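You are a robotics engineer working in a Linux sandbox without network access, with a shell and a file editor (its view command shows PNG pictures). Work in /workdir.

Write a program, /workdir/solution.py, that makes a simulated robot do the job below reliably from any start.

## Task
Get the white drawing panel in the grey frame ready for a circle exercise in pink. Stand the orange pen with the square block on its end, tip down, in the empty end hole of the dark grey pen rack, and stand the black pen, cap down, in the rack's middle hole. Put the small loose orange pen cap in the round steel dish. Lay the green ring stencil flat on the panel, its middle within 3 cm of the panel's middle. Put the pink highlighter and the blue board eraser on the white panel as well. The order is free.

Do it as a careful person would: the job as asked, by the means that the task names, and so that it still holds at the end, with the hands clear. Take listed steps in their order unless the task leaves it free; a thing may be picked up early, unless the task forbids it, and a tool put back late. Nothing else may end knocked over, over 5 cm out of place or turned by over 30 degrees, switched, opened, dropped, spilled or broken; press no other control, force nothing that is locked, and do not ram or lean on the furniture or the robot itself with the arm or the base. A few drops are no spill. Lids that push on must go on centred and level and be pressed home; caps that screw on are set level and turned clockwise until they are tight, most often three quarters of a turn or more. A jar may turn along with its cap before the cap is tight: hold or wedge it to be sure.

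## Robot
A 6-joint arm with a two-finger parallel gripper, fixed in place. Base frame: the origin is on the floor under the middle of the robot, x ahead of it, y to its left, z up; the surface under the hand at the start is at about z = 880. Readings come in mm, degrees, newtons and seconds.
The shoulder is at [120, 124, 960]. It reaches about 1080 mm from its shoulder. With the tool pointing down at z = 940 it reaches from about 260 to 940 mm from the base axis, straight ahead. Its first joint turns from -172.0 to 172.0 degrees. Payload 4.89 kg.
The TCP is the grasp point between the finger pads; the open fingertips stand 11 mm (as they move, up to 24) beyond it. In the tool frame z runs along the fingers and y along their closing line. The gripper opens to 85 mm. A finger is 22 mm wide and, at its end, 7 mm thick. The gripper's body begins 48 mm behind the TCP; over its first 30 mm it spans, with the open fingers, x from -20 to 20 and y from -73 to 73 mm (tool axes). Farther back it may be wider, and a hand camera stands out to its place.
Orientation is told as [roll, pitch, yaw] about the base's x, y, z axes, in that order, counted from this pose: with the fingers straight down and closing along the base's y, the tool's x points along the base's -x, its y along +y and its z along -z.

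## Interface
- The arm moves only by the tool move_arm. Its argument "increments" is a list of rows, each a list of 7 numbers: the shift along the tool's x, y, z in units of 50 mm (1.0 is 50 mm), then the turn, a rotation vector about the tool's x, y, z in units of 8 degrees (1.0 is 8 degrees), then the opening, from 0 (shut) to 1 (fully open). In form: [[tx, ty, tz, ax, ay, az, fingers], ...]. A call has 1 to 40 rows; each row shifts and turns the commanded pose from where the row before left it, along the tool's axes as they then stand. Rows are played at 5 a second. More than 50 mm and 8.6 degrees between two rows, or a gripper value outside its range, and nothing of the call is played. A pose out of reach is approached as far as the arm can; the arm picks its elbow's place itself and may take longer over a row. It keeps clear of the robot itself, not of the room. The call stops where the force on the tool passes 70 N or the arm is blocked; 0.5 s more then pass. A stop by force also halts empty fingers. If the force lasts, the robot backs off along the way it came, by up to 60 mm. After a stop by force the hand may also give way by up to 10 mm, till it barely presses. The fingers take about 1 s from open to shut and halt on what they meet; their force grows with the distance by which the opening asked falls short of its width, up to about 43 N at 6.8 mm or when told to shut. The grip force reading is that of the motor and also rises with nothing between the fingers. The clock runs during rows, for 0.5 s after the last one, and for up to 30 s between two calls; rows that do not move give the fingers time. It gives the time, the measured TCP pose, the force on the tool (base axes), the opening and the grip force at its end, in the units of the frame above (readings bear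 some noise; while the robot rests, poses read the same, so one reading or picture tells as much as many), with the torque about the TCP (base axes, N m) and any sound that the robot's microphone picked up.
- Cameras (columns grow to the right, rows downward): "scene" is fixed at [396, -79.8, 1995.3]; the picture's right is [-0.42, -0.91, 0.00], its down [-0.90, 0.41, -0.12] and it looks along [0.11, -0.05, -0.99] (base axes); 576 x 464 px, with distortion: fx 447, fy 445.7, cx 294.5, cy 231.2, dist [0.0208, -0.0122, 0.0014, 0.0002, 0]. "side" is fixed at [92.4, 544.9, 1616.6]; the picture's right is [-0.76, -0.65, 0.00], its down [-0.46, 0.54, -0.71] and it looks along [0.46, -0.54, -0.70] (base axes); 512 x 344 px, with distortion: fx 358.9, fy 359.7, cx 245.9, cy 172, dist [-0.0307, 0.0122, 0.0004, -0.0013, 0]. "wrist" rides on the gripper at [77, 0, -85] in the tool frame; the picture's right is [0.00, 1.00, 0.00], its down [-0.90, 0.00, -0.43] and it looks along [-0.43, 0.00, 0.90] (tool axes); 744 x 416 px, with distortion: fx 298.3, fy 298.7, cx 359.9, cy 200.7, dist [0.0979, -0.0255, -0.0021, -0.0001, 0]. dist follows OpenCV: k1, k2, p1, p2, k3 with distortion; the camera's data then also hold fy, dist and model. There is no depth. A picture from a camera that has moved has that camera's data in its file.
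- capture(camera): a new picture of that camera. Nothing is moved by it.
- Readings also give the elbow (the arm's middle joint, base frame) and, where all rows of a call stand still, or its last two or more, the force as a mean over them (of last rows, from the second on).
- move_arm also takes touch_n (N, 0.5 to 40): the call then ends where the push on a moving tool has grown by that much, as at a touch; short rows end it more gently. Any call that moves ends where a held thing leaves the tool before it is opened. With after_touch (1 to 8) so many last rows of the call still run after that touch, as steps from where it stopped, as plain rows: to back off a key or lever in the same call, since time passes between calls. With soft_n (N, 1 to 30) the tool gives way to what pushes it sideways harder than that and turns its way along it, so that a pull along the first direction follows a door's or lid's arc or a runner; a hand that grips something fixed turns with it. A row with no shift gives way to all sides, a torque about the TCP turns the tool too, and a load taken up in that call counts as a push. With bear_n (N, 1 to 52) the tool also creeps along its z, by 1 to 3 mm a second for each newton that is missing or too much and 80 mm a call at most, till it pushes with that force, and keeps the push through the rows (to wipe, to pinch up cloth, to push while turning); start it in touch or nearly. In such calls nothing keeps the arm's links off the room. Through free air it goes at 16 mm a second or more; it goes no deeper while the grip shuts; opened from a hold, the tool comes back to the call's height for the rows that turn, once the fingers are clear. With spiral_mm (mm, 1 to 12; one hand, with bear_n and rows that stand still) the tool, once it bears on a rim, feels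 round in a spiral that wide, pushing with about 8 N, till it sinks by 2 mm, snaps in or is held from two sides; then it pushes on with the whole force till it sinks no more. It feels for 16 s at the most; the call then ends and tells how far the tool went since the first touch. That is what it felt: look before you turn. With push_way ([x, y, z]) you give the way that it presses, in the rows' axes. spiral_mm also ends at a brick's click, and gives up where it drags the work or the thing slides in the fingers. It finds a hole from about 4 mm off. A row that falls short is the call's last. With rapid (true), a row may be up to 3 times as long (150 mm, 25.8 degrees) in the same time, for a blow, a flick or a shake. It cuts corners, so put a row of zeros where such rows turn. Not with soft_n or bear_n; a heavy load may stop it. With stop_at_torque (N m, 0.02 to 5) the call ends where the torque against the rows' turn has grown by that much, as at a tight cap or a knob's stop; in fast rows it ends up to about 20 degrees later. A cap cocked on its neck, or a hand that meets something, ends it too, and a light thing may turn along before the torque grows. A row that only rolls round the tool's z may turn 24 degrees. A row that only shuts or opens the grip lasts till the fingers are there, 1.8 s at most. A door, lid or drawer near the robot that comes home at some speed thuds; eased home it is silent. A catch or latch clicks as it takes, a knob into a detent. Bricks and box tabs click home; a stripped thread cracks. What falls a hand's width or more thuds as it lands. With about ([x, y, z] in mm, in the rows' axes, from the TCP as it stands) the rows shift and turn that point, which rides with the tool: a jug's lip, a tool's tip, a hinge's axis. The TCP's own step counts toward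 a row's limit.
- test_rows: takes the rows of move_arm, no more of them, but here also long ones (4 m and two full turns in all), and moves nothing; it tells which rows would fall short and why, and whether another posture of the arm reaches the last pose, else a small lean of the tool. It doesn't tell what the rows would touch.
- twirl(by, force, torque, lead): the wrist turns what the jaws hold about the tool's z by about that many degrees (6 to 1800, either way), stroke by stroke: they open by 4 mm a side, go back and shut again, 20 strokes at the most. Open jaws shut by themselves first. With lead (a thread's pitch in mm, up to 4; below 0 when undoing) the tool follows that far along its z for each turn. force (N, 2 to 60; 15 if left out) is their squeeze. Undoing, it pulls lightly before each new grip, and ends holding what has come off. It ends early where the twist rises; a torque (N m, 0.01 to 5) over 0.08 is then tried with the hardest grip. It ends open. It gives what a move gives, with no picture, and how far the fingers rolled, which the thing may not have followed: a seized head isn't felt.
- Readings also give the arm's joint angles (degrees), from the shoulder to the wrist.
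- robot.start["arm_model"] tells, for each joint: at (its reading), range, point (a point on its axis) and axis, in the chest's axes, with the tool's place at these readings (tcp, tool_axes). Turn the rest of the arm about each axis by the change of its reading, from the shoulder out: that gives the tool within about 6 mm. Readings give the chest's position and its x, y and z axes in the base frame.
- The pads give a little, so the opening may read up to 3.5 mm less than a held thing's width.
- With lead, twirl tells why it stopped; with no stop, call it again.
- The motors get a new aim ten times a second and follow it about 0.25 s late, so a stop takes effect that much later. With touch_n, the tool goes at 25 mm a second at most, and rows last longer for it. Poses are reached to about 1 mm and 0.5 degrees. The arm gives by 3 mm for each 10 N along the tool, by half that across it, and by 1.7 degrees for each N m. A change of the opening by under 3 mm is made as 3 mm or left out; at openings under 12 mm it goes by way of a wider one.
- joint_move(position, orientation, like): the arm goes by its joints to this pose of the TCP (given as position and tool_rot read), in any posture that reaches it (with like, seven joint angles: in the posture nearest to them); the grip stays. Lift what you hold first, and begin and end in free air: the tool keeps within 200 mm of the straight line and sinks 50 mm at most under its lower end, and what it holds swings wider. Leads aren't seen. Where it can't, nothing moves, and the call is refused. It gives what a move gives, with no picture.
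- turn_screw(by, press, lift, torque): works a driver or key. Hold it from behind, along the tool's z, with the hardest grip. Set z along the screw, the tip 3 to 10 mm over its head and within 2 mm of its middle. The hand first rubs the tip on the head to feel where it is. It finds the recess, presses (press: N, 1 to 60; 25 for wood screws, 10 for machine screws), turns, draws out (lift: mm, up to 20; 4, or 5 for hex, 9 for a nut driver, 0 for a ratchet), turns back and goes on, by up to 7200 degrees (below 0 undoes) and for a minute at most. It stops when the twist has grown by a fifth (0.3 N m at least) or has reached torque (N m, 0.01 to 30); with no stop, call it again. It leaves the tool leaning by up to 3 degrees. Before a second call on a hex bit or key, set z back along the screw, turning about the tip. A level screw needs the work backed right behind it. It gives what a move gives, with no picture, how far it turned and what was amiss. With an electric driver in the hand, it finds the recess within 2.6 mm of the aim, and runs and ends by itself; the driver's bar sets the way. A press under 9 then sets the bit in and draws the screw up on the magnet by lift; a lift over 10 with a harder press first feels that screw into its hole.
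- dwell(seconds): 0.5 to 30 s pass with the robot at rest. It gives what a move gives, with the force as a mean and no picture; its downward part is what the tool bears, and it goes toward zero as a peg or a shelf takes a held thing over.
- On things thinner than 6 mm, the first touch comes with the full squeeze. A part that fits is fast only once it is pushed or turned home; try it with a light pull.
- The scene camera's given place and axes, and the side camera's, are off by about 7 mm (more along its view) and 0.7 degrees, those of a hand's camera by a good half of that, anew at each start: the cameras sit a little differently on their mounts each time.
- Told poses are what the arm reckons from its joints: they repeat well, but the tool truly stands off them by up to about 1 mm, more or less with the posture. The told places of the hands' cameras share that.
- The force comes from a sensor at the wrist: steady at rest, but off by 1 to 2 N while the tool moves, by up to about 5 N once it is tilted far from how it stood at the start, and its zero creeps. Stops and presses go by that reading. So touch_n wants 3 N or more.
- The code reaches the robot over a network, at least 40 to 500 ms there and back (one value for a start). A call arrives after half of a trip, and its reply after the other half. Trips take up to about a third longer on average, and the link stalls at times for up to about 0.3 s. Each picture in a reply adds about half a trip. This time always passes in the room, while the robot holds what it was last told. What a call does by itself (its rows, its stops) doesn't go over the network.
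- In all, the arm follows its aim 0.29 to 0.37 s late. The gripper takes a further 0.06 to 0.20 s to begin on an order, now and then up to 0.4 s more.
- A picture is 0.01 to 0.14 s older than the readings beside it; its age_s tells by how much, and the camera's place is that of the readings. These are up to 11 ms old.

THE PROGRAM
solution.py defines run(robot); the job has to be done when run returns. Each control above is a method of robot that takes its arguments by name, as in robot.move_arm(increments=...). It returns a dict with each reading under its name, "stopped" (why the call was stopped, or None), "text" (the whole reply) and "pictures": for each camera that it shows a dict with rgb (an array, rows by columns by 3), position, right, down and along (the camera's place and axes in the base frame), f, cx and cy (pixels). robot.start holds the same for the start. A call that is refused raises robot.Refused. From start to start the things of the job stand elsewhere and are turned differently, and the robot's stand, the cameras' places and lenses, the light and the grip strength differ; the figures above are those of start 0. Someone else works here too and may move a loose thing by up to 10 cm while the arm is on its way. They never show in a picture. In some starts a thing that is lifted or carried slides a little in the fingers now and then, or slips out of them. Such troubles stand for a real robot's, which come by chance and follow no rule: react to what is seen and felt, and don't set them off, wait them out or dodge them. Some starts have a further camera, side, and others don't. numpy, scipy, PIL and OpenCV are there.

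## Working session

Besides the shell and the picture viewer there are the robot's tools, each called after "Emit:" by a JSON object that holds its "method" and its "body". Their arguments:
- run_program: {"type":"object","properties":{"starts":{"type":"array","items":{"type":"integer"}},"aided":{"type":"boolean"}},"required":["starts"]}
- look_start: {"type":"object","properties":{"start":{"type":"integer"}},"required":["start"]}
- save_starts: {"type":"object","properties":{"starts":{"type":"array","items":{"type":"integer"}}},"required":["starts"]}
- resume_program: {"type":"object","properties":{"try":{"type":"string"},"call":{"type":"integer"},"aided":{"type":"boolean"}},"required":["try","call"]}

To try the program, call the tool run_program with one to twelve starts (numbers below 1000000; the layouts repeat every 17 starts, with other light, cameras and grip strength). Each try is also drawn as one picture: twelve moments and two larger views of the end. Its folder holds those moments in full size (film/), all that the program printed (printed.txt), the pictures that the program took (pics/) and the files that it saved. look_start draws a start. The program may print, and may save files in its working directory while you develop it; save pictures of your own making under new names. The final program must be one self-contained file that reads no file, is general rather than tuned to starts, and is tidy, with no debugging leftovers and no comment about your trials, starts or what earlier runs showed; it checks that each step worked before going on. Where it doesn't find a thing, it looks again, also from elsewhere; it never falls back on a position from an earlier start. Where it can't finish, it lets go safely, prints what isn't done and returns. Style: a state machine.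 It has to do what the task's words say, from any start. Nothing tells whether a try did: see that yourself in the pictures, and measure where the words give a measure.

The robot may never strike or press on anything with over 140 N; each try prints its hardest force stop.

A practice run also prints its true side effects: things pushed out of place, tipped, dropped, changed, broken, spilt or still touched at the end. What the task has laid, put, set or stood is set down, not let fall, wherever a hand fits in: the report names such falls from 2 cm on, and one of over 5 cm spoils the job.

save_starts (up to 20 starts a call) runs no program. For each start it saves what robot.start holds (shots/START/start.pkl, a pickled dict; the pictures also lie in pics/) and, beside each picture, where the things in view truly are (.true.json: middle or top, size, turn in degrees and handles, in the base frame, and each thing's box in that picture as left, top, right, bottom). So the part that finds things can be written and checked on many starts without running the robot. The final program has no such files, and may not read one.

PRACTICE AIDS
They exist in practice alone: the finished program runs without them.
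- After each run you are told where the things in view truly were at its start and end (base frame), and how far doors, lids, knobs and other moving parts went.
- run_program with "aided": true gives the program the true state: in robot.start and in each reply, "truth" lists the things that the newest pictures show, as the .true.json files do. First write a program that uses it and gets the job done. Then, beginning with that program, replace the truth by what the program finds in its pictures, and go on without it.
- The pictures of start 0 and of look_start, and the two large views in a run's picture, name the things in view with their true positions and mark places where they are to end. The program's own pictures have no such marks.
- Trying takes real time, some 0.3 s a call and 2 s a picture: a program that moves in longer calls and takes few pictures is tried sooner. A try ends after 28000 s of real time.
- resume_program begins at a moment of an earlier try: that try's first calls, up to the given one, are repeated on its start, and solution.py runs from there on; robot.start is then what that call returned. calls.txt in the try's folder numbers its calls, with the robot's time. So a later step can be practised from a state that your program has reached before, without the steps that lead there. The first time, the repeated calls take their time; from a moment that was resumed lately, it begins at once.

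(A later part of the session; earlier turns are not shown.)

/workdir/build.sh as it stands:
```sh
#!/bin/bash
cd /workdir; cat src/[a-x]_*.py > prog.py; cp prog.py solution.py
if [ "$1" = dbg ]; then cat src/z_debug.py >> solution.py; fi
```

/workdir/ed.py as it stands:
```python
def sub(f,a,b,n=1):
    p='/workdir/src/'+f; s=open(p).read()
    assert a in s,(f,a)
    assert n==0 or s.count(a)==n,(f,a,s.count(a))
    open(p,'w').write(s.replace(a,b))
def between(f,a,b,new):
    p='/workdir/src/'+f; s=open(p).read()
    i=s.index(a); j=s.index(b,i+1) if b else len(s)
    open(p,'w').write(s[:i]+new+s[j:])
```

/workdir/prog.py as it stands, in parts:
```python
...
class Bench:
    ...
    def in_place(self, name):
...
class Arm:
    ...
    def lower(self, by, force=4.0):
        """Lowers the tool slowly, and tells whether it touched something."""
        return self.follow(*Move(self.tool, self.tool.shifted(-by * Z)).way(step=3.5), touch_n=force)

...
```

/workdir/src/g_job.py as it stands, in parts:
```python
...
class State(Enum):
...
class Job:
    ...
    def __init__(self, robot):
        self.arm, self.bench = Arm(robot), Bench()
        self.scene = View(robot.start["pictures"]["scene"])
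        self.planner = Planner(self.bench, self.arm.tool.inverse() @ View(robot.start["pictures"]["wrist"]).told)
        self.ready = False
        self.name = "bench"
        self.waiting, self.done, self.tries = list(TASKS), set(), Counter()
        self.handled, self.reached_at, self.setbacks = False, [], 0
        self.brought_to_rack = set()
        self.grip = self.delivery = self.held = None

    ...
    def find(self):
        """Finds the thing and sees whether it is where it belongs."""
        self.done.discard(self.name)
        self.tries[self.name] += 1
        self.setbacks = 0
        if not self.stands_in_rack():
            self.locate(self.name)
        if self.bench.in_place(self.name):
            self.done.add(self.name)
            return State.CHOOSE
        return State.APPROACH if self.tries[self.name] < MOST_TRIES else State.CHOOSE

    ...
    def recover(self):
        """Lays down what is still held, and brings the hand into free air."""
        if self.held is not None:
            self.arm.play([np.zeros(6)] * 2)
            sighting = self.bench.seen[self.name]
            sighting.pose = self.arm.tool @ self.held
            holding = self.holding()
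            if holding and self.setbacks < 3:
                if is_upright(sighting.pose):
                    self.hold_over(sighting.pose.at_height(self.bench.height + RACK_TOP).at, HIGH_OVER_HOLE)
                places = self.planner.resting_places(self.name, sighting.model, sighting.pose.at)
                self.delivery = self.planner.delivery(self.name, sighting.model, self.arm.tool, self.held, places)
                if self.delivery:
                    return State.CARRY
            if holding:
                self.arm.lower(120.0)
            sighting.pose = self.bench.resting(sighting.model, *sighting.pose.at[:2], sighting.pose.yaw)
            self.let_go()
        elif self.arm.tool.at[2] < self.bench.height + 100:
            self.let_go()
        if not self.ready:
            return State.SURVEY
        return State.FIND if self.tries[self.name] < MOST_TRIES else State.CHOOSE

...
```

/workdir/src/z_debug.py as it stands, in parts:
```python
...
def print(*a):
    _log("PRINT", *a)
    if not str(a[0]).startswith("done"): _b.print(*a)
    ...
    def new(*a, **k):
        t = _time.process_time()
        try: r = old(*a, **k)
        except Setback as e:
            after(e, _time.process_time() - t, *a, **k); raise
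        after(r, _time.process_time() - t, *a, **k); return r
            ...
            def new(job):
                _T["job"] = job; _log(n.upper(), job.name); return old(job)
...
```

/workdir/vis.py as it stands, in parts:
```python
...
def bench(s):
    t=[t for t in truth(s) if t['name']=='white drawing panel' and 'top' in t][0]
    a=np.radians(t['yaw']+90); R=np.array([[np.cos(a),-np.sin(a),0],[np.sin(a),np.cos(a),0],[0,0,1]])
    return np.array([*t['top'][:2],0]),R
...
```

```bash
cd /workdir; python - <<'E'
from ed import *
sub('g_job.py','''        self.brought_to_rack = set()
''','''        self.brought_to_rack, self.fallen = set(), set()
''')
sub('g_job.py','''        """Finds the thing and sees whether it is where it belongs."""''','''        """Finds the thing and sees whether it is where it belongs; if it only fell there, it is laid anew."""''')
sub('g_job.py','''        if self.bench.in_place(self.name):
            self.done.add(self.name)
            return State.CHOOSE
''','''        if self.bench.in_place(self.name) and self.name not in self.fallen:
            self.done.add(self.name)
            return State.CHOOSE
        self.fallen.discard(self.name)
''')
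sub('g_job.py','''            if holding:
                self.arm.lower(120.0)
''','''            if holding:
                self.arm.lower(120.0)
            elif self.name in ("cap", "eraser", "highlighter"):
                self.fallen.add(self.name)
''')
E
./build.sh; awk 'length>120{print FILENAME": "FNR}' src/*.py; ls runs/026_start1/pics | head -50; grep -n "black pen" runs/026_start1/log.txt | head
```

```text
src/z_debug.py: 25
src/z_debug.py: 31
src/z_debug.py: 37
src/z_debug.py: 39
src/z_debug.py: 43
src/z_debug.py: 45
src/z_debug.py: 47
000_scene.json
000_scene.png
000_side.json
000_side.png
000_wrist.json
000_wrist.png
004_scene.json
004_scene.png
007_wrist.json
007_wrist.png
009_wrist.json
009_wrist.png
012_wrist.json
012_wrist.png
014_wrist.json
014_wrist.png
017_wrist.json
017_wrist.png
019_wrist.json
019_wrist.png
022_wrist.json
022_wrist.png
024_wrist.json
024_wrist.png
027_wrist.json
027_wrist.png
029_wrist.json
029_wrist.png
039_wrist.json
039_wrist.png
047_wrist.json
047_wrist.png
049_wrist.json
049_wrist.png
052_wrist.json
052_wrist.png
055_wrist.json
055_wrist.png
071_wrist.json
071_wrist.png
074_wrist.json
074_wrist.png
076_wrist.json
076_wrist.png
090_wrist.json
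090_wrist.png
092_wrist.json
092_wrist.png
095_wrist.json
095_wrist.png
12:     search black pen r=850 7.7s [(1.01, [423.0, -65.0, 886.0], 0)] true-est [ 4.6 -7.4  0.4]
71:FIND black pen
74:     search black pen r=224 3.1s [(1.05, [430.0, -72.0, 886.0], 0)] true-est [-2.2 -0.2  0.2]
75:APPROACH black pen
82:     search black pen r=130 1.8s [(1.0, [426.0, -72.0, 886.0], 0)] true-est [2.  0.2 0.2]
84:REACH black pen
88:GRASP black pen
90:EXP slip ('black pen', 0.3) 12 43
94:PRINT black pen, carry: test slip
95:RECOVER black pen
```

```bash
cd /workdir; sed -n 71,84p runs/026_start1/log.txt | cut -c1-150; python - <<'E'
from PIL import Image
im=Image.open('runs/026_start1/pics/052_wrist.png'); print(im.size)
im.resize((1488,832),Image.LANCZOS).save('v/cap.png')
E
```

```text
FIND black pen
    mv t=114.8 n=10 [368.0, -54.4, 1098.7] [0.1, -9.9, -10.1] F[0.3, -0.6, 0.2] o=85.1/85 g=0.1  
   PIC 14 wrist t=114.8
     search black pen r=224 3.1s [(1.05, [430.0, -72.0, 886.0], 0)] true-est [-2.2 -0.2  0.2]
APPROACH black pen
    mv t=120.7 n=9 [446.5, -242.0, 1077.6] [-0.1, -25.1, -32.2] F[0.4, -0.2, 0.2] o=85.1/85 g=0.0  
   PIC 15 wrist t=120.7
     search rack r=224 1.1s [(1.08, [540.0, -301.0, 880.0], 90)] true-est [-0.2  1.4 33.8]
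   plan 3.1s (array([466.6, -71.9, 905.2]), array([-70.7,   0.1, -70.7]), 0.0, 'goal', array([ 540.2, -301.4,  958.7]), 37)
    mv t=129.5 n=18 [541.0, -71.8, 979.9] [-0.2, 44.7, 0.0] F[0.7, -1.3, 1.4] o=85.1/85 g=0.1  
   PIC 16 wrist t=129.5
     search black pen r=130 1.8s [(1.0, [426.0, -72.0, 886.0], 0)] true-est [2.  0.2 0.2]
   plan 2.4s (array([462.4, -72.1, 905.2]), array([-70.7,  -0.2, -70.7]), 0.0, 'goal', array([ 540.2, -301.4,  958.7]), 43)
REACH black pen
(744, 416)
```

View /workdir/v/cap.png

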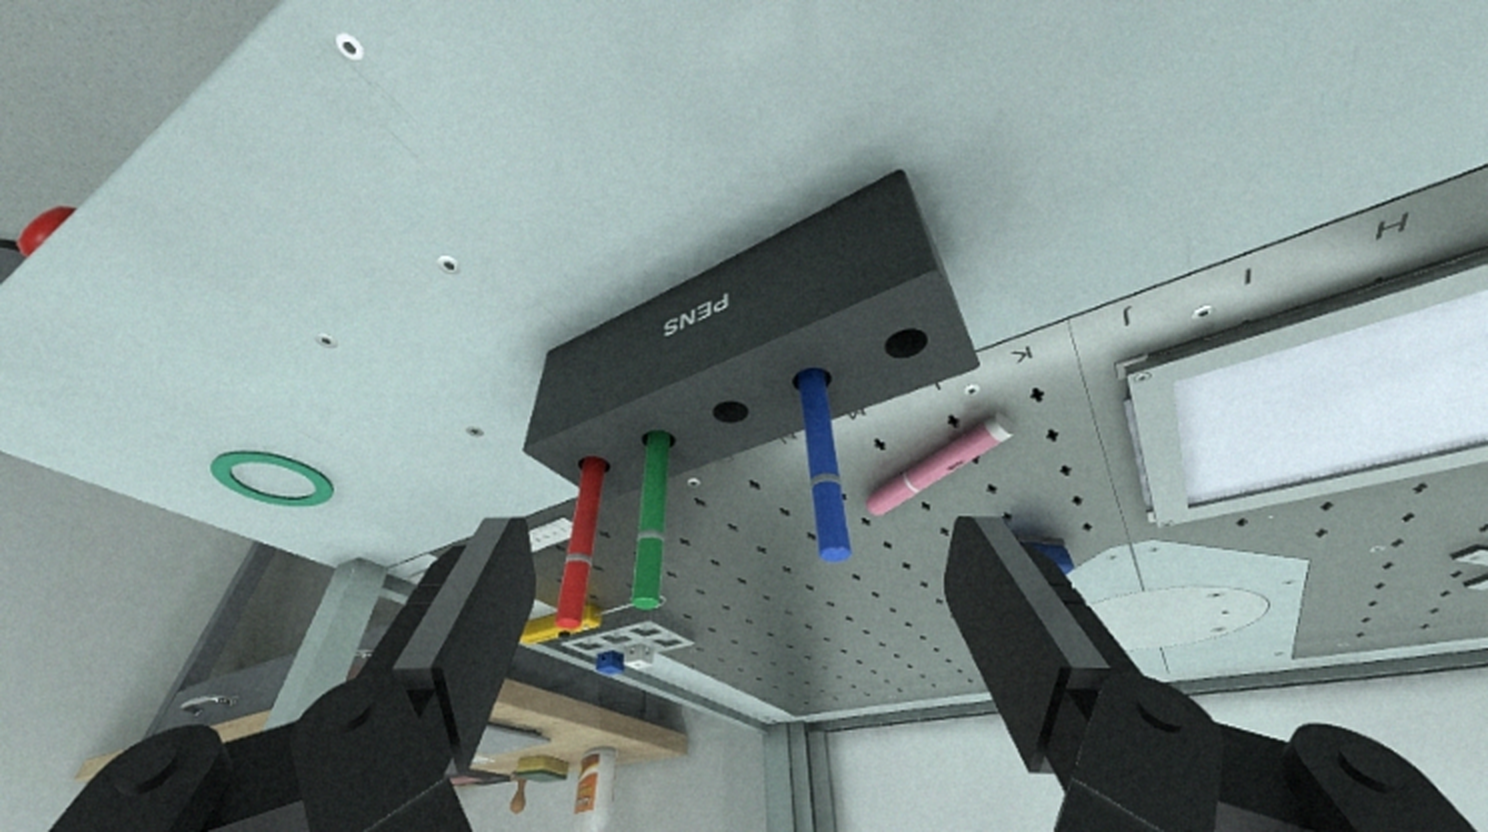

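```bash
cd /workdir; python - <<'E'
from PIL import Image
a=Image.open('runs/026_start1/pics/049_wrist.png').crop((250,60,500,340)).resize((750,840),Image.LANCZOS)
b=Image.open('runs/026_start1/pics/055_wrist.png').crop((250,60,500,340)).resize((750,840),Image.LANCZOS)
im=Image.new('RGB',(1500,840)); im.paste(a,(0,0)); im.paste(b,(750,0)); im.save('v/cap.png')
E
```

```text
(no output)
```

View /workdir/v/cap.png

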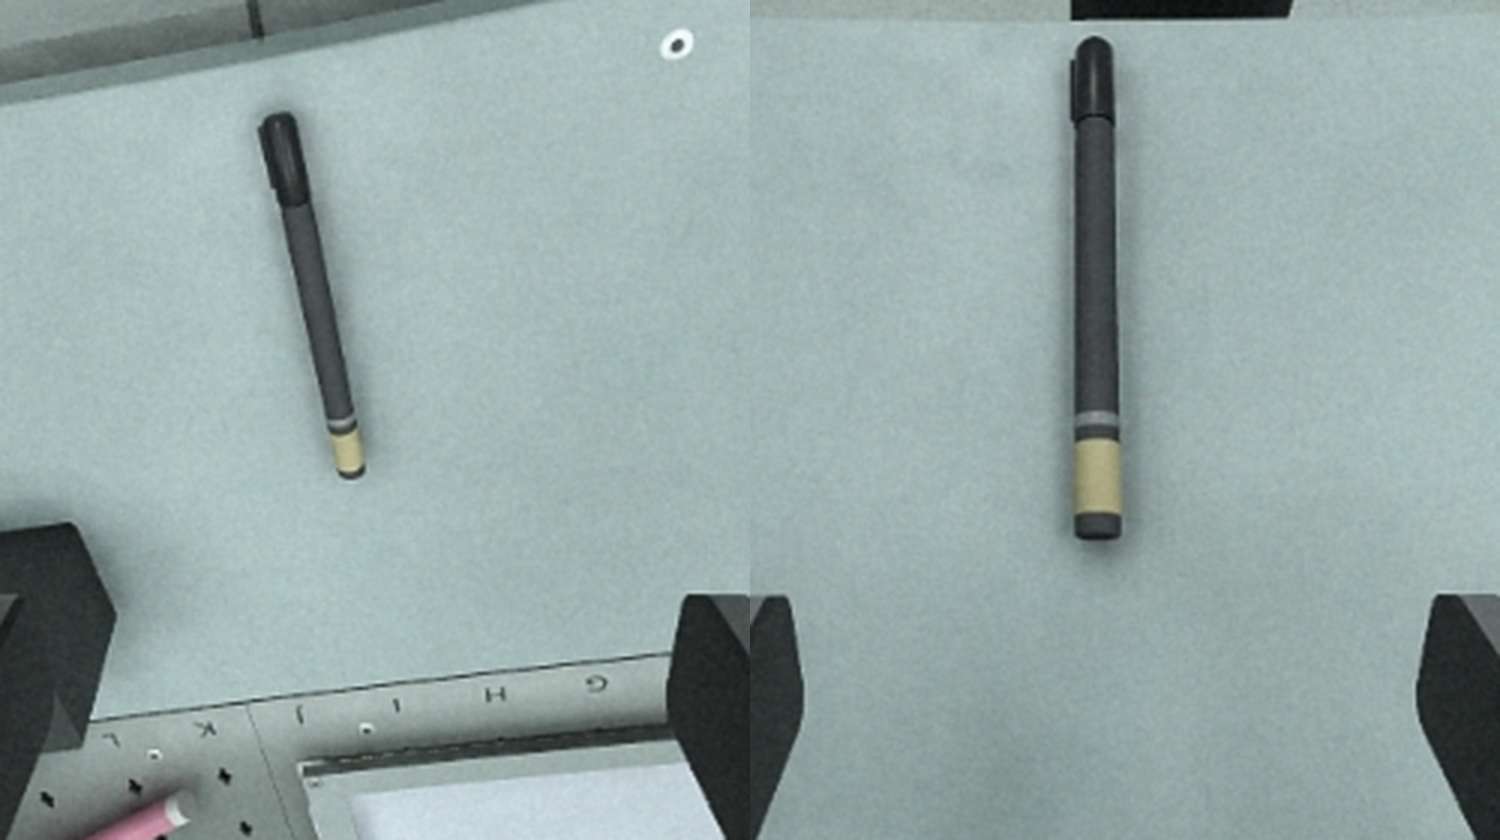

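```bash
cd /workdir; export OMP_NUM_THREADS=1 OPENBLAS_NUM_THREADS=1; python - <<'E'
import ast,re,collections
s=open('solution.py').read(); t=ast.parse(s)
names=set()
for n in ast.walk(t):
    if isinstance(n,(ast.FunctionDef,ast.ClassDef)): names.add(n.name)
    elif isinstance(n,ast.Name) and isinstance(n.ctx,ast.Store): names.add(n.id)
    elif isinstance(n,ast.Attribute) and isinstance(n.ctx,ast.Store): names.add(n.attr)
    elif isinstance(n,ast.alias): names.add(n.asname or n.name)
for k in sorted(names):
    c=len(re.findall(r'\b'+k+r'\b',s,flags=re.I))
    if c<2: print('unused',k)
print(len(s.splitlines()))
E
(python mock.py solution 3 2 0.0 & python mock.py solution 4 3 0.05; wait) 2>&1 | tail -20
```

```text
unused __call__
unused __matmul__
1639
0 13 calls 160 setbacks 0 unplaced [] said 0  o=85 z=1190 28s
0 12 calls 310 setbacks 9 unplaced [] said 0  o=85 z=1190 50s
1 16 calls 159 setbacks 0 unplaced [] said 0  o=85 z=1190 22s
1 7 calls 537 setbacks 25 unplaced ['black pen', 'orange pen'] said 2  o=85 z=1190 96s
2 4 calls 243 setbacks 10 unplaced ['black pen'] said 1  o=85 z=1190 67s
```

```bash
cd /workdir; export OMP_NUM_THREADS=1 OPENBLAS_NUM_THREADS=1; (python mock.py solution 4 3 0.05 1 > o1.txt & python mock.py solution 4 3 0.05 2 > o2.txt; wait); cat o1.txt o2.txt
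```

```text
1 7 calls 537 setbacks 25 unplaced ['black pen', 'orange pen'] said 2  o=85 z=1190 104s
black pen, grasp: it is not in the fingers
black pen, insert: mock
black pen, carry: force
black pen, recover: the held thing left the tool
black pen, grasp: it is not in the fingers
black pen, reach: the fingers met something on their way down
black pen, grasp: the held thing left the tool
black pen, carry: the held thing left the tool
black pen, recover: no
black pen, approach: there is no clear way to move it
orange pen, insert: the held thing left the tool
orange pen, grasp: it is not in the fingers
orange pen, grasp: it is not in the fingers
orange pen, grasp: it is not in the fingers
orange pen, grasp: it is not in the fingers
orange pen, grasp: it is not in the fingers
orange pen, approach: no
orange pen, grasp: it is not in the fingers
orange pen, grasp: it is not in the fingers
orange pen, reach: the fingers met something on their way down
orange pen, grasp: it is not in the fingers
orange pen, grasp: it is not in the fingers
orange pen, grasp: it is not in the fingers
orange pen, grasp: it is not in the fingers
black pen, approach: there is no clear way to move it
done: put the orange pen cap in the dish
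NOT done: stand the black pen in the rack's middle hole
NOT done: stand the orange pen in the rack's end hole
done: put the eraser on the panel
done: put the highlighter on the panel
done: lay the ring stencil in the middle of the panel

panel [0. 0. 0.] 0
rack [-258. -324.    0.] 90
cap [-376.   61.   28.] 60
black pen [-272. -237.    6.] 49
orange pen [-258. -240.    9.] -24
dish [-376.   61.    0.] -73
ring [-0.  0.  6.] -30
eraser [ 0. 80. 19.] 180
highlighter [  0. -90.  14.] 0
2 4 calls 243 setbacks 10 unplaced ['black pen'] said 1  o=85 z=1190 73s
black pen, insert: mock
black pen, recover: the held thing left the tool
black pen, recover: no
black pen, find: force
black pen, approach: there is no clear way to move it
orange pen, reach: the fingers met something on their way down
eraser, carry: the held thing left the tool
ring, carry: the held thing left the tool
ring, carry: the held thing left the tool
black pen, approach: there is no clear way to move it
done: put the orange pen cap in the dish
NOT done: stand the black pen in the rack's middle hole
done: stand the orange pen in the rack's end hole
done: put the eraser on the panel
done: put the highlighter on the panel
done: lay the ring stencil in the middle of the panel

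panel [0. 0. 0.] 0
rack [-258. -324.    0.] 90
cap [-281.  243.   28.] 0
black pen [-258. -324.    6.] -34
orange pen [-258. -240.   74.] -169
dish [-281.  243.    0.] -115
ring [ 0. -0.  6.] -30
eraser [-0. 90. 19.] 0
highlighter [  0. -90.  14.] 0
```

Emit:
{"method": "run_program", "body": {"starts": [204,205,206,207,208,209,210,211,212]}}

```text
start 204: the program ran to its end; ended at 507 s after 200 calls; force stops 0; side effects: none; picture: runs/027_start204/film.png
truly, at the start (base frame, mm): pen middle [809.0, 167.0, 894.0], turned 107.0 degrees; pen rack first hole top [540.0, -166.0, 886.0], turned -90.0 degrees; worn pen middle [432.0, -22.0, 886.0], turned -90.0 degrees; pen rack third hole top [540.0, -250.0, 886.0], turned -90.0 degrees; pen cap middle [540.0, 69.0, 893.0], turned -90.0 degrees; steel parts dish middle [440.0, 237.0, 901.0], turned -44.0 degrees; circle stencil middle [397.0, -478.0, 881.0], turned 43.0 degrees; white drawing panel top [798.0, 74.0, 885.0], turned -90.0 degrees; highlighter middle [857.0, -358.0, 888.0], turned 56.0 degrees; board eraser middle [674.0, -170.0, 894.0], turned 165.0 degrees; pen middle [540.0, -292.0, 961.0], turned -88.0 degrees; pen middle [540.0, -334.0, 961.0], turned -93.0 degrees; pen middle [540.0, -208.0, 961.0], turned -86.0 degrees; pen rack middle [540.0, -250.0, 914.0], turned -90.0 degrees
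truly, at the end (base frame, mm): pen middle [543.0, -164.0, 954.0], turned 96.0 degrees; pen rack first hole top [540.0, -166.0, 886.0], turned -90.0 degrees; worn pen middle [538.0, -250.0, 961.0], turned -69.0 degrees; pen cap middle [440.0, 235.0, 907.0], turned -90.0 degrees; steel parts dish middle [440.0, 237.0, 901.0], turned -44.0 degrees; circle stencil middle [801.0, 75.0, 886.0], turned 51.0 degrees; white drawing panel top [798.0, 74.0, 885.0], turned -90.0 degrees; highlighter middle [789.0, -17.0, 893.0], turned 0.0 degrees; board eraser middle [801.0, 164.0, 899.0], turned -180.0 degrees; pen middle [540.0, -208.0, 961.0], turned -86.0 degrees; pen middle [540.0, -292.0, 961.0], turned -88.0 degrees; pen rack middle [540.0, -250.0, 914.0], turned -90.0 degrees; pen cap middle [538.0, -250.0, 899.0], turned -69.0 degrees; pen middle [540.0, -334.0, 961.0], turned -93.0 degrees; white drawing panel middle [798.0, 67.0, 884.0], turned -90.0 degrees; drawing frame middle [800.0, 75.0, 883.0], turned -90.0 degrees
truly, parts that move: wavy front clamp lever turns from 0 (shut) to 90 (open) degrees: -0 at the start, -0 to -0 on the way, -0 at the end; wavy rear clamp lever turns from 0 (shut) to 90 (open) degrees: -0 at the start, -0 to -0 on the way, -0 at the end; spiral front clamp lever turns from 0 (shut) to 90 (open) degrees: -0 at the start, -0 to -0 on the way, -0 at the end; pen drawer slides from 0 (shut) to 400 (open) mm: 0 at the start, 0 to 0 on the way, 0 at the end; spiral rear clamp lever turns from 0 (shut) to 90 (open) degrees: -0 at the start, -0 to -0 on the way, -0 at the end; wand switch slides from 0 (shut) to 8 (open) mm: 0 at the start, 0 to 0 on the way, 0 at the end; emergency stop slides from 0 (shut) to 8 (open) mm: 0 at the start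, 0 to 0 on the way, 0 at the end; reset button slides from 0 (shut) to 4 (open) mm: -0 at the start, -0 to -0 on the way, -0 at the end
ring, carry: stopped in row 5: the held thing left the tool; the commanded pose is now the measured one
ring, carry: stopped in row 19: the held thing left the tool; the commanded pose is now the measured one
ring, carry: stopped in row 9: the held thing left the tool; the commanded pose is now the measured one
done: put the orange pen cap in the dish
done: stand the black pen in the rack's middle hole
done: stand the orange pen in the rack's end hole
done: put the eraser on the panel
done: put the highlighter on the panel
done: lay the ring stencil in the middle of the panel

start 205: the program ran to its end; ended at 530 s after 202 calls; force stops 0; side effects: none; picture: runs/027_start205/film.png
truly, at the start (base frame, mm): pen middle [809.0, 117.0, 894.0], turned 107.0 degrees; pen rack first hole top [540.0, -216.0, 886.0], turned -90.0 degrees; worn pen middle [432.0, -72.0, 886.0], turned -90.0 degrees; pen cap middle [540.0, 19.0, 893.0], turned -90.0 degrees; steel parts dish middle [555.0, 199.0, 901.0], turned -93.0 degrees; circle stencil middle [504.0, -662.0, 881.0], turned -152.0 degrees; white drawing panel top [798.0, 24.0, 885.0], turned -90.0 degrees; highlighter middle [736.0, -252.0, 888.0], turned -63.0 degrees; board eraser middle [936.0, -243.0, 894.0], turned -41.0 degrees; pen middle [540.0, -258.0, 961.0], turned -86.0 degrees; pen middle [540.0, -342.0, 961.0], turned -88.0 degrees; pen rack middle [540.0, -300.0, 914.0], turned -90.0 degrees; pen middle [540.0, -384.0, 961.0], turned -93.0 degrees; pen cap middle [369.0, -73.0, 885.0], turned -90.0 degrees; white drawing panel middle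 [798.0, 17.0, 884.0], turned -90.0 degrees; drawing frame middle [800.0, 25.0, 883.0], turned -90.0 degrees
truly, at the end (base frame, mm): pen middle [537.0, -215.0, 954.0], turned 90.0 degrees; pen rack first hole top [540.0, -216.0, 886.0], turned -90.0 degrees; worn pen middle [541.0, -300.0, 961.0], turned -71.0 degrees; pen cap middle [557.0, 201.0, 907.0], turned -76.0 degrees; steel parts dish middle [555.0, 199.0, 901.0], turned -93.0 degrees; circle stencil middle [800.0, 23.0, 886.0], turned -103.0 degrees; white drawing panel top [798.0, 25.0, 885.0], turned -90.0 degrees; highlighter middle [795.0, -66.0, 893.0], turned 0.0 degrees; board eraser middle [801.0, 114.0, 899.0], turned 0.0 degrees; pen middle [540.0, -258.0, 961.0], turned -86.0 degrees; wavy front clamp lever middle [691.0, 215.0, 894.0], turned to -0.0 degrees (shut 0.0, open 90.0); white drawing panel middle [798.0, 18.0, 884.0], turned -90.0 degrees; wavy contour stand middle [719.0, 246.0, 1019.0], turned -135.0 degrees; drawing frame middle [800.0, 25.0, 883.0], turned -90.0 degrees; pen middle [540.0, -342.0, 961.0], turned -88.0 degrees; pen rack middle [540.0, -300.0, 914.0], turned -90.0 degrees
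truly, parts that move: wavy front clamp lever turns from 0 (shut) to 90 (open) degrees: -0 at the start, -0 to -0 on the way, -0 at the end; main switch turns from 0 (shut) to 90 (open) degrees: 90 at the start, 90 to 90 on the way, 90 at the end; light knob turns from 0 (shut) to 90 (open) degrees: 90 at the start, 90 to 90 on the way, 90 at the end; wavy rear clamp lever turns from 0 (shut) to 90 (open) degrees: -0 at the start, -0 to -0 on the way, -0 at the end; spiral front clamp lever turns from 0 (shut) to 90 (open) degrees: -0 at the start, -0 to -0 on the way, -0 at the end; pen drawer slides from 0 (shut) to 400 (open) mm: 0 at the start, 0 to 0 on the way, 0 at the end; spiral rear clamp lever turns from 0 (shut) to 90 (open) degrees: -0 at the start, -0 to -0 on the way, -0 at the end; emergency stop slides from 0 (shut) to 8 (open) mm: 0 at the start, 0 to 0 on the way, 0 at the end
black pen, carry: stopped in row 10: the held thing left the tool; the commanded pose is now the measured one
ring, carry: stopped in row 7: the held thing left the tool; the commanded pose is now the measured one
ring, carry: stopped in row 37: the held thing left the tool; the commanded pose is now the measured one
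done: put the orange pen cap in the dish
done: stand the black pen in the rack's middle hole
done: stand the orange pen in the rack's end hole
done: put the eraser on the panel
done: put the highlighter on the panel
done: lay the ring stencil in the middle of the panel

start 206: the program ran to its end; ended at 447 s after 172 calls; force stops 0; side effects: none; picture: runs/027_start206/film.png
truly, at the start (base frame, mm): pen middle [859.0, 167.0, 894.0], turned 107.0 degrees; pen rack first hole top [590.0, -166.0, 886.0], turned -90.0 degrees; worn pen middle [482.0, -22.0, 886.0], turned -90.0 degrees; pen rack third hole top [590.0, -250.0, 886.0], turned -90.0 degrees; pen cap middle [590.0, 69.0, 893.0], turned -90.0 degrees; steel parts dish middle [491.0, 251.0, 901.0], turned 4.0 degrees; circle stencil middle [544.0, -630.0, 881.0], turned 70.0 degrees; white drawing panel top [848.0, 74.0, 885.0], turned -90.0 degrees; highlighter middle [859.0, -160.0, 888.0], turned 14.0 degrees; board eraser middle [875.0, -318.0, 894.0], turned -29.0 degrees; pen cap middle [419.0, -23.0, 885.0], turned -90.0 degrees
truly, at the end (base frame, mm): pen middle [587.0, -165.0, 954.0], turned 90.0 degrees; pen rack first hole top [590.0, -166.0, 886.0], turned -90.0 degrees; worn pen middle [591.0, -250.0, 961.0], turned -73.0 degrees; pen cap middle [489.0, 250.0, 907.0], turned -60.0 degrees; steel parts dish middle [491.0, 251.0, 901.0], turned 4.0 degrees; circle stencil middle [850.0, 75.0, 886.0], turned 127.0 degrees; white drawing panel top [848.0, 74.0, 885.0], turned -90.0 degrees; highlighter middle [845.0, -16.0, 893.0], turned 0.0 degrees; board eraser middle [849.0, 164.0, 899.0], turned 0.0 degrees; pen middle [590.0, -208.0, 961.0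], turned -86.0 degrees; pen middle [590.0, -292.0, 961.0], turned -88.0 degrees; pen rack middle [590.0, -250.0, 914.0], turned -90.0 degrees; pen cap middle [591.0, -250.0, 899.0], turned -73.0 degrees; pen middle [590.0, -334.0, 961.0], turned -93.0 degrees; white drawing panel middle [848.0, 67.0, 884.0], turned -90.0 degrees; drawing frame middle [850.0, 75.0, 883.0], turned -90.0 degrees
truly, parts that move: wavy front clamp lever turns from 0 (shut) to 90 (open) degrees: -0 at the start, -0 to -0 on the way, -0 at the end; wavy rear clamp lever turns from 0 (shut) to 90 (open) degrees: -0 at the start, -0 to -0 on the way, -0 at the end; pen drawer slides from 0 (shut) to 400 (open) mm: 0 at the start, 0 to 0 on the way, 0 at the end; spiral front clamp lever turns from 0 (shut) to 90 (open) degrees: -0 at the start, -0 to -0 on the way, -0 at the end; main switch turns from 0 (shut) to 90 (open) degrees: 90 at the start, 90 to 90 on the way, 90 at the end; spiral rear clamp lever turns from 0 (shut) to 90 (open) degrees: -0 at the start, -0 to -0 on the way, -0 at the end; emergency stop slides from 0 (shut) to 8 (open) mm: 0 at the start, 0 to 0 on the way, 0 at the end; wand switch slides from 0 (shut) to 8 (open) mm: 0 at the start, 0 to 0 on the way, 0 at the end
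ring, carry: stopped in row 6: the held thing left the tool; the commanded pose is now the measured one
done: put the orange pen cap in the dish
done: stand the black pen in the rack's middle hole
done: stand the orange pen in the rack's end hole
done: put the eraser on the panel
done: put the highlighter on the panel
done: lay the ring stencil in the middle of the panel

start 207: the program ran to its end; ended at 474 s after 181 calls; force stops 0; side effects: none; picture: runs/027_start207/film.png
truly, at the start (base frame, mm): pen middle [759.0, 167.0, 894.0], turned 107.0 degrees; pen rack first hole top [490.0, -166.0, 886.0], turned -90.0 degrees; worn pen middle [382.0, -22.0, 886.0], turned -90.0 degrees; pen cap middle [490.0, 69.0, 893.0], turned -90.0 degrees; steel parts dish middle [465.0, 423.0, 901.0], turned -31.0 degrees; circle stencil middle [395.0, -512.0, 881.0], turned -57.0 degrees; white drawing panel top [748.0, 74.0, 885.0], turned -90.0 degrees; highlighter middle [660.0, -239.0, 888.0], turned 177.0 degrees; board eraser middle [822.0, -196.0, 894.0], turned -47.0 degrees; pen middle [490.0, -208.0, 961.0], turned -86.0 degrees; pen middle [490.0, -292.0, 961.0], turned -88.0 degrees; pen middle [490.0, -334.0, 961.0], turned -93.0 degrees; pen rack middle [490.0, -250.0, 914.0], turned -90.0 degrees; pen cap middle [319.0, -23.0, 885.0], turned -90.0 degrees; white drawing panel middle [748.0, 67.0, 884.0], turned -90.0 degrees; drawing frame middle [750.0, 75.0, 883.0], turned -90.0 degrees
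truly, at the end (base frame, mm): pen middle [487.0, -168.0, 954.0], turned 91.0 degrees; pen rack first hole top [490.0, -166.0, 886.0], turned -90.0 degrees; worn pen middle [490.0, -250.0, 961.0], turned -69.0 degrees; pen cap middle [465.0, 422.0, 907.0], turned -75.0 degrees; steel parts dish middle [465.0, 423.0, 901.0], turned -31.0 degrees; circle stencil middle [748.0, 75.0, 886.0], turned 2.0 degrees; white drawing panel top [748.0, 74.0, 885.0], turned -90.0 degrees; highlighter middle [753.0, -17.0, 893.0], turned 180.0 degrees; board eraser middle [751.0, 164.0, 899.0], turned 0.0 degrees; pen middle [490.0, -208.0, 961.0], turned -86.0 degrees; pen middle [490.0, -292.0, 961.0], turned -88.0 degrees; pen rack middle [490.0, -250.0, 914.0], turned -90.0 degrees; white drawing panel middle [748.0, 67.0, 884.0], turned -90.0 degrees; drawing frame middle [750.0, 75.0, 883.0], turned -90.0 degrees; pen cap middle [490.0, -251.0, 899.0], turned -69.0 degrees; pen middle [490.0, -334.0, 961.0], turned -93.0 degrees
truly, parts that move: main switch turns from 0 (shut) to 90 (open) degrees: 90 at the start, 90 to 90 on the way, 90 at the end; wavy front clamp lever turns from 0 (shut) to 90 (open) degrees: -0 at the start, -0 to -0 on the way, -0 at the end; light knob turns from 0 (shut) to 90 (open) degrees: 90 at the start, 90 to 90 on the way, 90 at the end; wavy rear clamp lever turns from 0 (shut) to 90 (open) degrees: -0 at the start, -0 to -0 on the way, -0 at the end; spiral front clamp lever turns from 0 (shut) to 90 (open) degrees: -0 at the start, -0 to -0 on the way, -0 at the end; reset button slides from 0 (shut) to 4 (open) mm: -0 at the start, -0 to -0 on the way, -0 at the end; spiral rear clamp lever turns from 0 (shut) to 90 (open) degrees: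 -0 at the start, -0 to -0 on the way, -0 at the end; pen drawer slides from 0 (shut) to 400 (open) mm: 0 at the start, 0 to 0 on the way, 0 at the end
ring, carry: it is not in the fingers
done: put the orange pen cap in the dish
done: stand the black pen in the rack's middle hole
done: stand the orange pen in the rack's end hole
done: put the eraser on the panel
done: put the highlighter on the panel
done: lay the ring stencil in the middle of the panel

start 208: the program ran to its end; ended at 416 s after 158 calls; force stops 0; side effects: none; picture: runs/027_start208/film.png
truly, at the start (base frame, mm): pen middle [809.0, 167.0, 894.0], turned 107.0 degrees; pen rack first hole top [540.0, -166.0, 886.0], turned -90.0 degrees; worn pen middle [432.0, -22.0, 886.0], turned -90.0 degrees; pen cap middle [540.0, 69.0, 893.0], turned -90.0 degrees; steel parts dish middle [517.0, 317.0, 901.0], turned -115.0 degrees; circle stencil middle [491.0, -573.0, 881.0], turned -55.0 degrees; white drawing panel top [798.0, 74.0, 885.0], turned -90.0 degrees; highlighter middle [813.0, -209.0, 888.0], turned -32.0 degrees; board eraser middle [770.0, -321.0, 894.0], turned -67.0 degrees; pen cap middle [369.0, -23.0, 885.0], turned -90.0 degrees; pen middle [540.0, -208.0, 961.0], turned -86.0 degrees; wavy front clamp lever middle [690.0, 265.0, 894.0], turned to -0.0 degrees (shut 0.0, open 90.0); wavy contour stand middle [719.0, 296.0, 1019.0], turned -135.0 degrees; white drawing panel middle [798.0, 68.0, 884.0], turned -90.0 degrees; drawing frame middle [800.0, 75.0, 883.0], turned -90.0 degrees; pen rack middle [540.0, -250.0, 914.0], turned -90.0 degrees
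truly, at the end (base frame, mm): pen middle [538.0, -169.0, 954.0], turned 90.0 degrees; worn pen middle [540.0, -250.0, 961.0], turned -72.0 degrees; pen cap middle [514.0, 315.0, 907.0], turned -89.0 degrees; steel parts dish middle [517.0, 317.0, 901.0], turned -115.0 degrees; circle stencil middle [798.0, 76.0, 886.0], turned 6.0 degrees; white drawing panel top [798.0, 74.0, 885.0], turned -90.0 degrees; highlighter middle [797.0, -16.0, 893.0], turned 0.0 degrees; board eraser middle [801.0, 165.0, 899.0], turned 0.0 degrees; pen middle [540.0, -208.0, 961.0], turned -86.0 degrees; pen middle [540.0, -292.0, 961.0], turned -88.0 degrees; pen rack middle [540.0, -250.0, 914.0], turned -90.0 degrees; pen cap middle [540.0, -251.0, 899.0], turned -72.0 degrees; pen middle [540.0, -334.0, 961.0], turned -93.0 degrees; white drawing panel middle [798.0, 67.0, 884.0], turned -90.0 degrees; drawing frame middle [800.0, 75.0, 883.0], turned -90.0 degrees; wavy front clamp lever middle [690.0, 265.0, 894.0], turned to -0.0 degrees (shut 0.0, open 90.0)
truly, parts that move: wavy front clamp lever turns from 0 (shut) to 90 (open) degrees: -0 at the start, -0 to -0 on the way, -0 at the end; wavy rear clamp lever turns from 0 (shut) to 90 (open) degrees: -0 at the start, -0 to -0 on the way, -0 at the end; spiral front clamp lever turns from 0 (shut) to 90 (open) degrees: -0 at the start, -0 to -0 on the way, -0 at the end; spiral rear clamp lever turns from 0 (shut) to 90 (open) degrees: -0 at the start, -0 to -0 on the way, -0 at the end; main switch turns from 0 (shut) to 90 (open) degrees: 90 at the start, 90 to 90 on the way, 90 at the end; wand switch slides from 0 (shut) to 8 (open) mm: 0 at the start, 0 to 0 on the way, 0 at the end; emergency stop slides from 0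 (shut) to 8 (open) mm: 0 at the start, 0 to 0 on the way, 0 at the end
done: put the orange pen cap in the dish
done: stand the black pen in the rack's middle hole
done: stand the orange pen in the rack's end hole
done: put the eraser on the panel
done: put the highlighter on the panel
done: lay the ring stencil in the middle of the panel

start 209: the program ran to its end; ended at 557 s after 183 calls; force stops 0; side effects: none; picture: runs/027_start209/film.png
truly, at the start (base frame, mm): pen middle [809.0, 167.0, 894.0], turned 107.0 degrees; pen rack first hole top [540.0, -166.0, 886.0], turned -90.0 degrees; worn pen middle [432.0, -22.0, 886.0], turned -90.0 degrees; pen cap middle [540.0, 69.0, 893.0], turned -90.0 degrees; steel parts dish middle [500.0, 346.0, 901.0], turned -168.0 degrees; circle stencil middle [403.0, -646.0, 881.0], turned 20.0 degrees; white drawing panel top [798.0, 74.0, 885.0], turned -90.0 degrees; highlighter middle [685.0, -227.0, 888.0], turned -135.0 degrees; board eraser middle [899.0, -292.0, 894.0], turned 165.0 degrees; wavy contour stand middle [719.0, 296.0, 1019.0], turned -135.0 degrees; wavy front clamp lever middle [691.0, 265.0, 894.0], turned to -0.0 degrees (shut 0.0, open 90.0); wavy rear clamp lever middle [741.0, 315.0, 894.0], turned to -0.0 degrees (shut 0.0, open 90.0); spiral contour stand middle [819.0, 346.0, 1029.0], turned -135.0 degrees; pen cap middle [369.0, -23.0, 885.0], turned -90.0 degrees; spiral front clamp lever middle [791.0, 315.0, 894.0], turned to -0.0 degrees (shut 0.0, open 90.0); drawing frame middle [800.0, 75.0, 883.0], turned -90.0 degrees
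truly, at the end (base frame, mm): pen middle [538.0, -163.0, 954.0], turned 89.0 degrees; worn pen middle [540.0, -249.0, 961.0], turned -70.0 degrees; pen cap middle [497.0, 343.0, 907.0], turned -90.0 degrees; steel parts dish middle [500.0, 346.0, 901.0], turned -168.0 degrees; circle stencil middle [800.0, 77.0, 886.0], turned 83.0 degrees; white drawing panel top [798.0, 74.0, 885.0], turned -90.0 degrees; highlighter middle [803.0, -14.0, 893.0], turned -180.0 degrees; board eraser middle [800.0, 166.0, 899.0], turned -180.0 degrees; pen middle [540.0, -208.0, 961.0], turned -86.0 degrees; pen middle [540.0, -292.0, 961.0], turned -88.0 degrees; pen rack middle [540.0, -250.0, 914.0], turned -90.0 degrees; pen cap middle [540.0, -250.0, 899.0], turned -70.0 degrees; pen middle [540.0, -334.0, 961.0], turned -93.0 degrees; white drawing panel middle [798.0, 67.0, 884.0], turned -90.0 degrees; drawing frame middle [800.0, 75.0, 883.0], turned -90.0 degrees; wavy front clamp lever middle [691.0, 265.0, 894.0], turned to -0.0 degrees (shut 0.0, open 90.0)
truly, parts that move: wavy front clamp lever turns from 0 (shut) to 90 (open) degrees: -0 at the start, -0 to -0 on the way, -0 at the end; wavy rear clamp lever turns from 0 (shut) to 90 (open) degrees: -0 at the start, -0 to -0 on the way, -0 at the end; spiral front clamp lever turns from 0 (shut) to 90 (open) degrees: -0 at the start, -0 to -0 on the way, -0 at the end; main switch turns from 0 (shut) to 90 (open) degrees: 90 at the start, 90 to 90 on the way, 90 at the end; light knob turns from 0 (shut) to 90 (open) degrees: 90 at the start, 90 to 90 on the way, 90 at the end; reset button slides from 0 (shut) to 4 (open) mm: -0 at the start, -0 to -0 on the way, -0 at the end; pen drawer slides from 0 (shut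) to 400 (open) mm: 0 at the start, 0 to 0 on the way, 0 at the end; spiral rear clamp lever turns from 0 (shut) to 90 (open) degrees: -0 at the start, -0 to -0 on the way, -0 at the end
ring, carry: it is not in the fingers
done: put the orange pen cap in the dish
done: stand the black pen in the rack's middle hole
done: stand the orange pen in the rack's end hole
done: put the eraser on the panel
done: put the highlighter on the panel
done: lay the ring stencil in the middle of the panel

start 210: the program ran to its end; ended at 474 s after 175 calls; force stops 0; side effects: none; picture: runs/027_start210/film.png
truly, at the start (base frame, mm): pen middle [690.0, -525.0, 894.0], turned 62.0 degrees; pen rack first hole top [265.0, -570.0, 886.0], turned -135.0 degrees; worn pen middle [290.0, -391.0, 886.0], turned -135.0 degrees; pen rack third hole top [205.0, -629.0, 886.0], turned -135.0 degrees; pen cap middle [431.0, -403.0, 893.0], turned -135.0 degrees; steel parts dish middle [680.0, -193.0, 901.0], turned 44.0 degrees; circle stencil middle [57.0, -756.0, 881.0], turned 44.0 degrees; white drawing panel top [617.0, -583.0, 885.0], turned -135.0 degrees; highlighter middle [423.0, -802.0, 888.0], turned 170.0 degrees; board eraser middle [235.0, -799.0, 894.0], turned -7.0 degrees
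truly, at the end (base frame, mm): pen middle [268.0, -572.0, 954.0], turned 47.0 degrees; pen rack first hole top [265.0, -570.0, 886.0], turned -135.0 degrees; worn pen middle [206.0, -628.0, 961.0], turned -129.0 degrees; pen cap middle [678.0, -192.0, 907.0], turned -105.0 degrees; steel parts dish middle [680.0, -193.0, 901.0], turned 44.0 degrees; circle stencil middle [620.0, -584.0, 886.0], turned 79.0 degrees; white drawing panel top [617.0, -583.0, 885.0], turned -135.0 degrees; highlighter middle [678.0, -529.0, 893.0], turned 135.0 degrees; board eraser middle [562.0, -639.0, 899.0], turned -45.0 degrees
truly, parts that move: wavy front clamp lever turns from 0 (shut) to 90 (open) degrees: -0 at the start, -0 to -0 on the way, -0 at the end; wavy rear clamp lever turns from 0 (shut) to 90 (open) degrees: -0 at the start, -0 to -0 on the way, -0 at the end; spiral front clamp lever turns from 0 (shut) to 90 (open) degrees: -0 at the start, -0 to -0 on the way, -0 at the end; spiral rear clamp lever turns from 0 (shut) to 90 (open) degrees: -0 at the start, -0 to -0 on the way, -0 at the end; main switch turns from 0 (shut) to 90 (open) degrees: 90 at the start, 90 to 90 on the way, 90 at the end; wand switch slides from 0 (shut) to 8 (open) mm: 0 at the start, 0 to 0 on the way, 0 at the end
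ring, grasp: it is not in the fingers
done: put the orange pen cap in the dish
done: stand the black pen in the rack's middle hole
done: stand the orange pen in the rack's end hole
done: put the eraser on the panel
done: put the highlighter on the panel
done: lay the ring stencil in the middle of the panel

start 211: the program ran to its end; ended at 418 s after 159 calls; force stops 0; side effects: none; picture: runs/027_start211/film.png
truly, at the start (base frame, mm): pen middle [655.0, -419.0, 894.0], turned 62.0 degrees; pen rack first hole top [229.0, -464.0, 886.0], turned -135.0 degrees; worn pen middle [254.0, -285.0, 886.0], turned -135.0 degrees; pen rack third hole top [170.0, -523.0, 886.0], turned -135.0 degrees; pen cap middle [396.0, -297.0, 893.0], turned -135.0 degrees; steel parts dish middle [358.0, -167.0, 901.0], turned -118.0 degrees; circle stencil middle [28.0, -608.0, 881.0], turned -136.0 degrees; white drawing panel top [581.0, -476.0, 885.0], turned -135.0 degrees; highlighter middle [304.0, -790.0, 888.0], turned -155.0 degrees; board eraser middle [273.0, -607.0, 894.0], turned 23.0 degrees; pen middle [199.0, -494.0, 961.0], turned -131.0 degrees; pen middle [140.0, -553.0, 961.0], turned -133.0 degrees; pen middle [110.0, -583.0, 961.0], turned -138.0 degrees; pen rack middle [170.0, -523.0, 914.0], turned -135.0 degrees; pen cap middle [210.0, -242.0, 885.0], turned -135.0 degrees
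truly, at the end (base frame, mm): pen middle [230.0, -461.0, 954.0], turned 15.0 degrees; pen rack first hole top [229.0, -464.0, 886.0], turned -135.0 degrees; worn pen middle [169.0, -523.0, 961.0], turned 67.0 degrees; pen rack third hole top [170.0, -523.0, 886.0], turned -135.0 degrees; pen cap middle [357.0, -168.0, 907.0], turned -120.0 degrees; steel parts dish middle [358.0, -167.0, 901.0], turned -118.0 degrees; circle stencil middle [583.0, -479.0, 886.0], turned -77.0 degrees; white drawing panel top [580.0, -478.0, 885.0], turned -135.0 degrees; highlighter middle [516.0, -539.0, 893.0], turned -45.0 degrees; board eraser middle [640.0, -423.0, 899.0], turned 135.0 degrees; wavy contour stand middle [682.0, -263.0, 1019.0], turned -180.0 degrees; wavy front clamp lever middle [641.0, -265.0, 894.0], turned to -0.0 degrees (shut 0.0, open 90.0); wavy rear clamp lever middle [711.0, -265.0, 894.0], turned to -0.0 degrees (shut 0.0, open 90.0); spiral contour stand middle [788.0, -299.0, 1029.0], turned -180.0 degrees
truly, parts that move: wavy front clamp lever turns from 0 (shut) to 90 (open) degrees: -0 at the start, -0 to -0 on the way, -0 at the end; wavy rear clamp lever turns from 0 (shut) to 90 (open) degrees: -0 at the start, -0 to -0 on the way, -0 at the end; pen drawer slides from 0 (shut) to 400 (open) mm: 0 at the start, 0 to 0 on the way, 0 at the end; main switch turns from 0 (shut) to 90 (open) degrees: 90 at the start, 90 to 90 on the way, 90 at the end; spiral front clamp lever turns from 0 (shut) to 90 (open) degrees: -0 at the start, -0 to -0 on the way, -0 at the end; spiral rear clamp lever turns from 0 (shut) to 90 (open) degrees: -0 at the start, -0 to -0 on the way, -0 at the end; wand switch slides from 0 (shut) to 8 (open) mm: 0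 at the start, 0 to 0 on the way, 0 at the end
done: put the orange pen cap in the dish
done: stand the black pen in the rack's middle hole
done: stand the orange pen in the rack's end hole
done: put the eraser on the panel
done: put the highlighter on the panel
done: lay the ring stencil in the middle of the panel

start 212: the program ran to its end; ended at 450 s after 158 calls; force stops 0; side effects: none; picture: runs/027_start212/film.png
truly, at the start (base frame, mm): pen middle [809.0, 167.0, 894.0], turned 107.0 degrees; pen rack first hole top [540.0, -166.0, 886.0], turned -90.0 degrees; worn pen middle [432.0, -22.0, 886.0], turned -90.0 degrees; pen rack third hole top [540.0, -250.0, 886.0], turned -90.0 degrees; pen cap middle [540.0, 69.0, 893.0], turned -90.0 degrees; steel parts dish middle [553.0, 389.0, 901.0], turned -90.0 degrees; circle stencil middle [518.0, -616.0, 881.0], turned -172.0 degrees; white drawing panel top [798.0, 74.0, 885.0], turned -90.0 degrees; highlighter middle [710.0, -127.0, 888.0], turned 24.0 degrees; board eraser middle [961.0, -337.0, 894.0], turned -22.0 degrees; wavy contour stand middle [719.0, 296.0, 1019.0], turned -135.0 degrees; wavy front clamp lever middle [691.0, 265.0, 894.0], turned to -0.0 degrees (shut 0.0, open 90.0); wavy rear clamp lever middle [741.0, 315.0, 894.0], turned to -0.0 degrees (shut 0.0, open 90.0); spiral contour stand middle [819.0, 346.0, 1029.0], turned -135.0 degrees; spiral front clamp lever middle [791.0, 315.0, 894.0], turned to -0.0 degrees (shut 0.0, open 90.0); spiral rear clamp lever middle [841.0, 365.0, 894.0], turned to -0.0 degrees (shut 0.0, open 90.0)
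truly, at the end (base frame, mm): pen middle [537.0, -168.0, 954.0], turned 91.0 degrees; worn pen middle [541.0, -250.0, 961.0], turned -71.0 degrees; pen cap middle [552.0, 387.0, 907.0], turned -90.0 degrees; steel parts dish middle [553.0, 389.0, 901.0], turned -90.0 degrees; circle stencil middle [802.0, 72.0, 886.0], turned -112.0 degrees; white drawing panel top [798.0, 74.0, 885.0], turned -90.0 degrees; highlighter middle [795.0, -17.0, 893.0], turned 0.0 degrees; board eraser middle [803.0, 153.0, 899.0], turned 0.0 degrees; pen middle [540.0, -208.0, 961.0], turned -86.0 degrees; pen middle [540.0, -292.0, 961.0], turned -88.0 degrees; pen rack middle [540.0, -250.0, 914.0], turned -90.0 degrees; pen cap middle [541.0, -251.0, 899.0], turned -71.0 degrees; pen middle [540.0, -334.0, 961.0], turned -93.0 degrees; white drawing panel middle [798.0, 67.0, 884.0], turned -90.0 degrees; drawing frame middle [800.0, 75.0, 883.0], turned -90.0 degrees; wavy front clamp lever middle [691.0, 265.0, 894.0], turned to -0.0 degrees (shut 0.0, open 90.0)
truly, parts that move: wavy front clamp lever turns from 0 (shut) to 90 (open) degrees: -0 at the start, -0 to -0 on the way, -0 at the end; wavy rear clamp lever turns from 0 (shut) to 90 (open) degrees: -0 at the start, -0 to -0 on the way, -0 at the end; spiral front clamp lever turns from 0 (shut) to 90 (open) degrees: -0 at the start, -0 to -0 on the way, -0 at the end; spiral rear clamp lever turns from 0 (shut) to 90 (open) degrees: -0 at the start, -0 to -0 on the way, -0 at the end; main switch turns from 0 (shut) to 90 (open) degrees: 90 at the start, 90 to 90 on the way, 90 at the end; light knob turns from 0 (shut) to 90 (open) degrees: 90 at the start, 90 to 90 on the way, 90 at the end; pen drawer slides from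 0 (shut) to 400 (open) mm: 0 at the start, 0 to 0 on the way, 0 at the end; wand switch slides from 0 (shut) to 8 (open) mm: 0 at the start, 0 to 0 on the way, 0 at the end
done: put the orange pen cap in the dish
done: stand the black pen in the rack's middle hole
done: stand the orange pen in the rack's end hole
done: put the eraser on the panel
done: put the highlighter on the panel
done: lay the ring stencil in the middle of the panel
```

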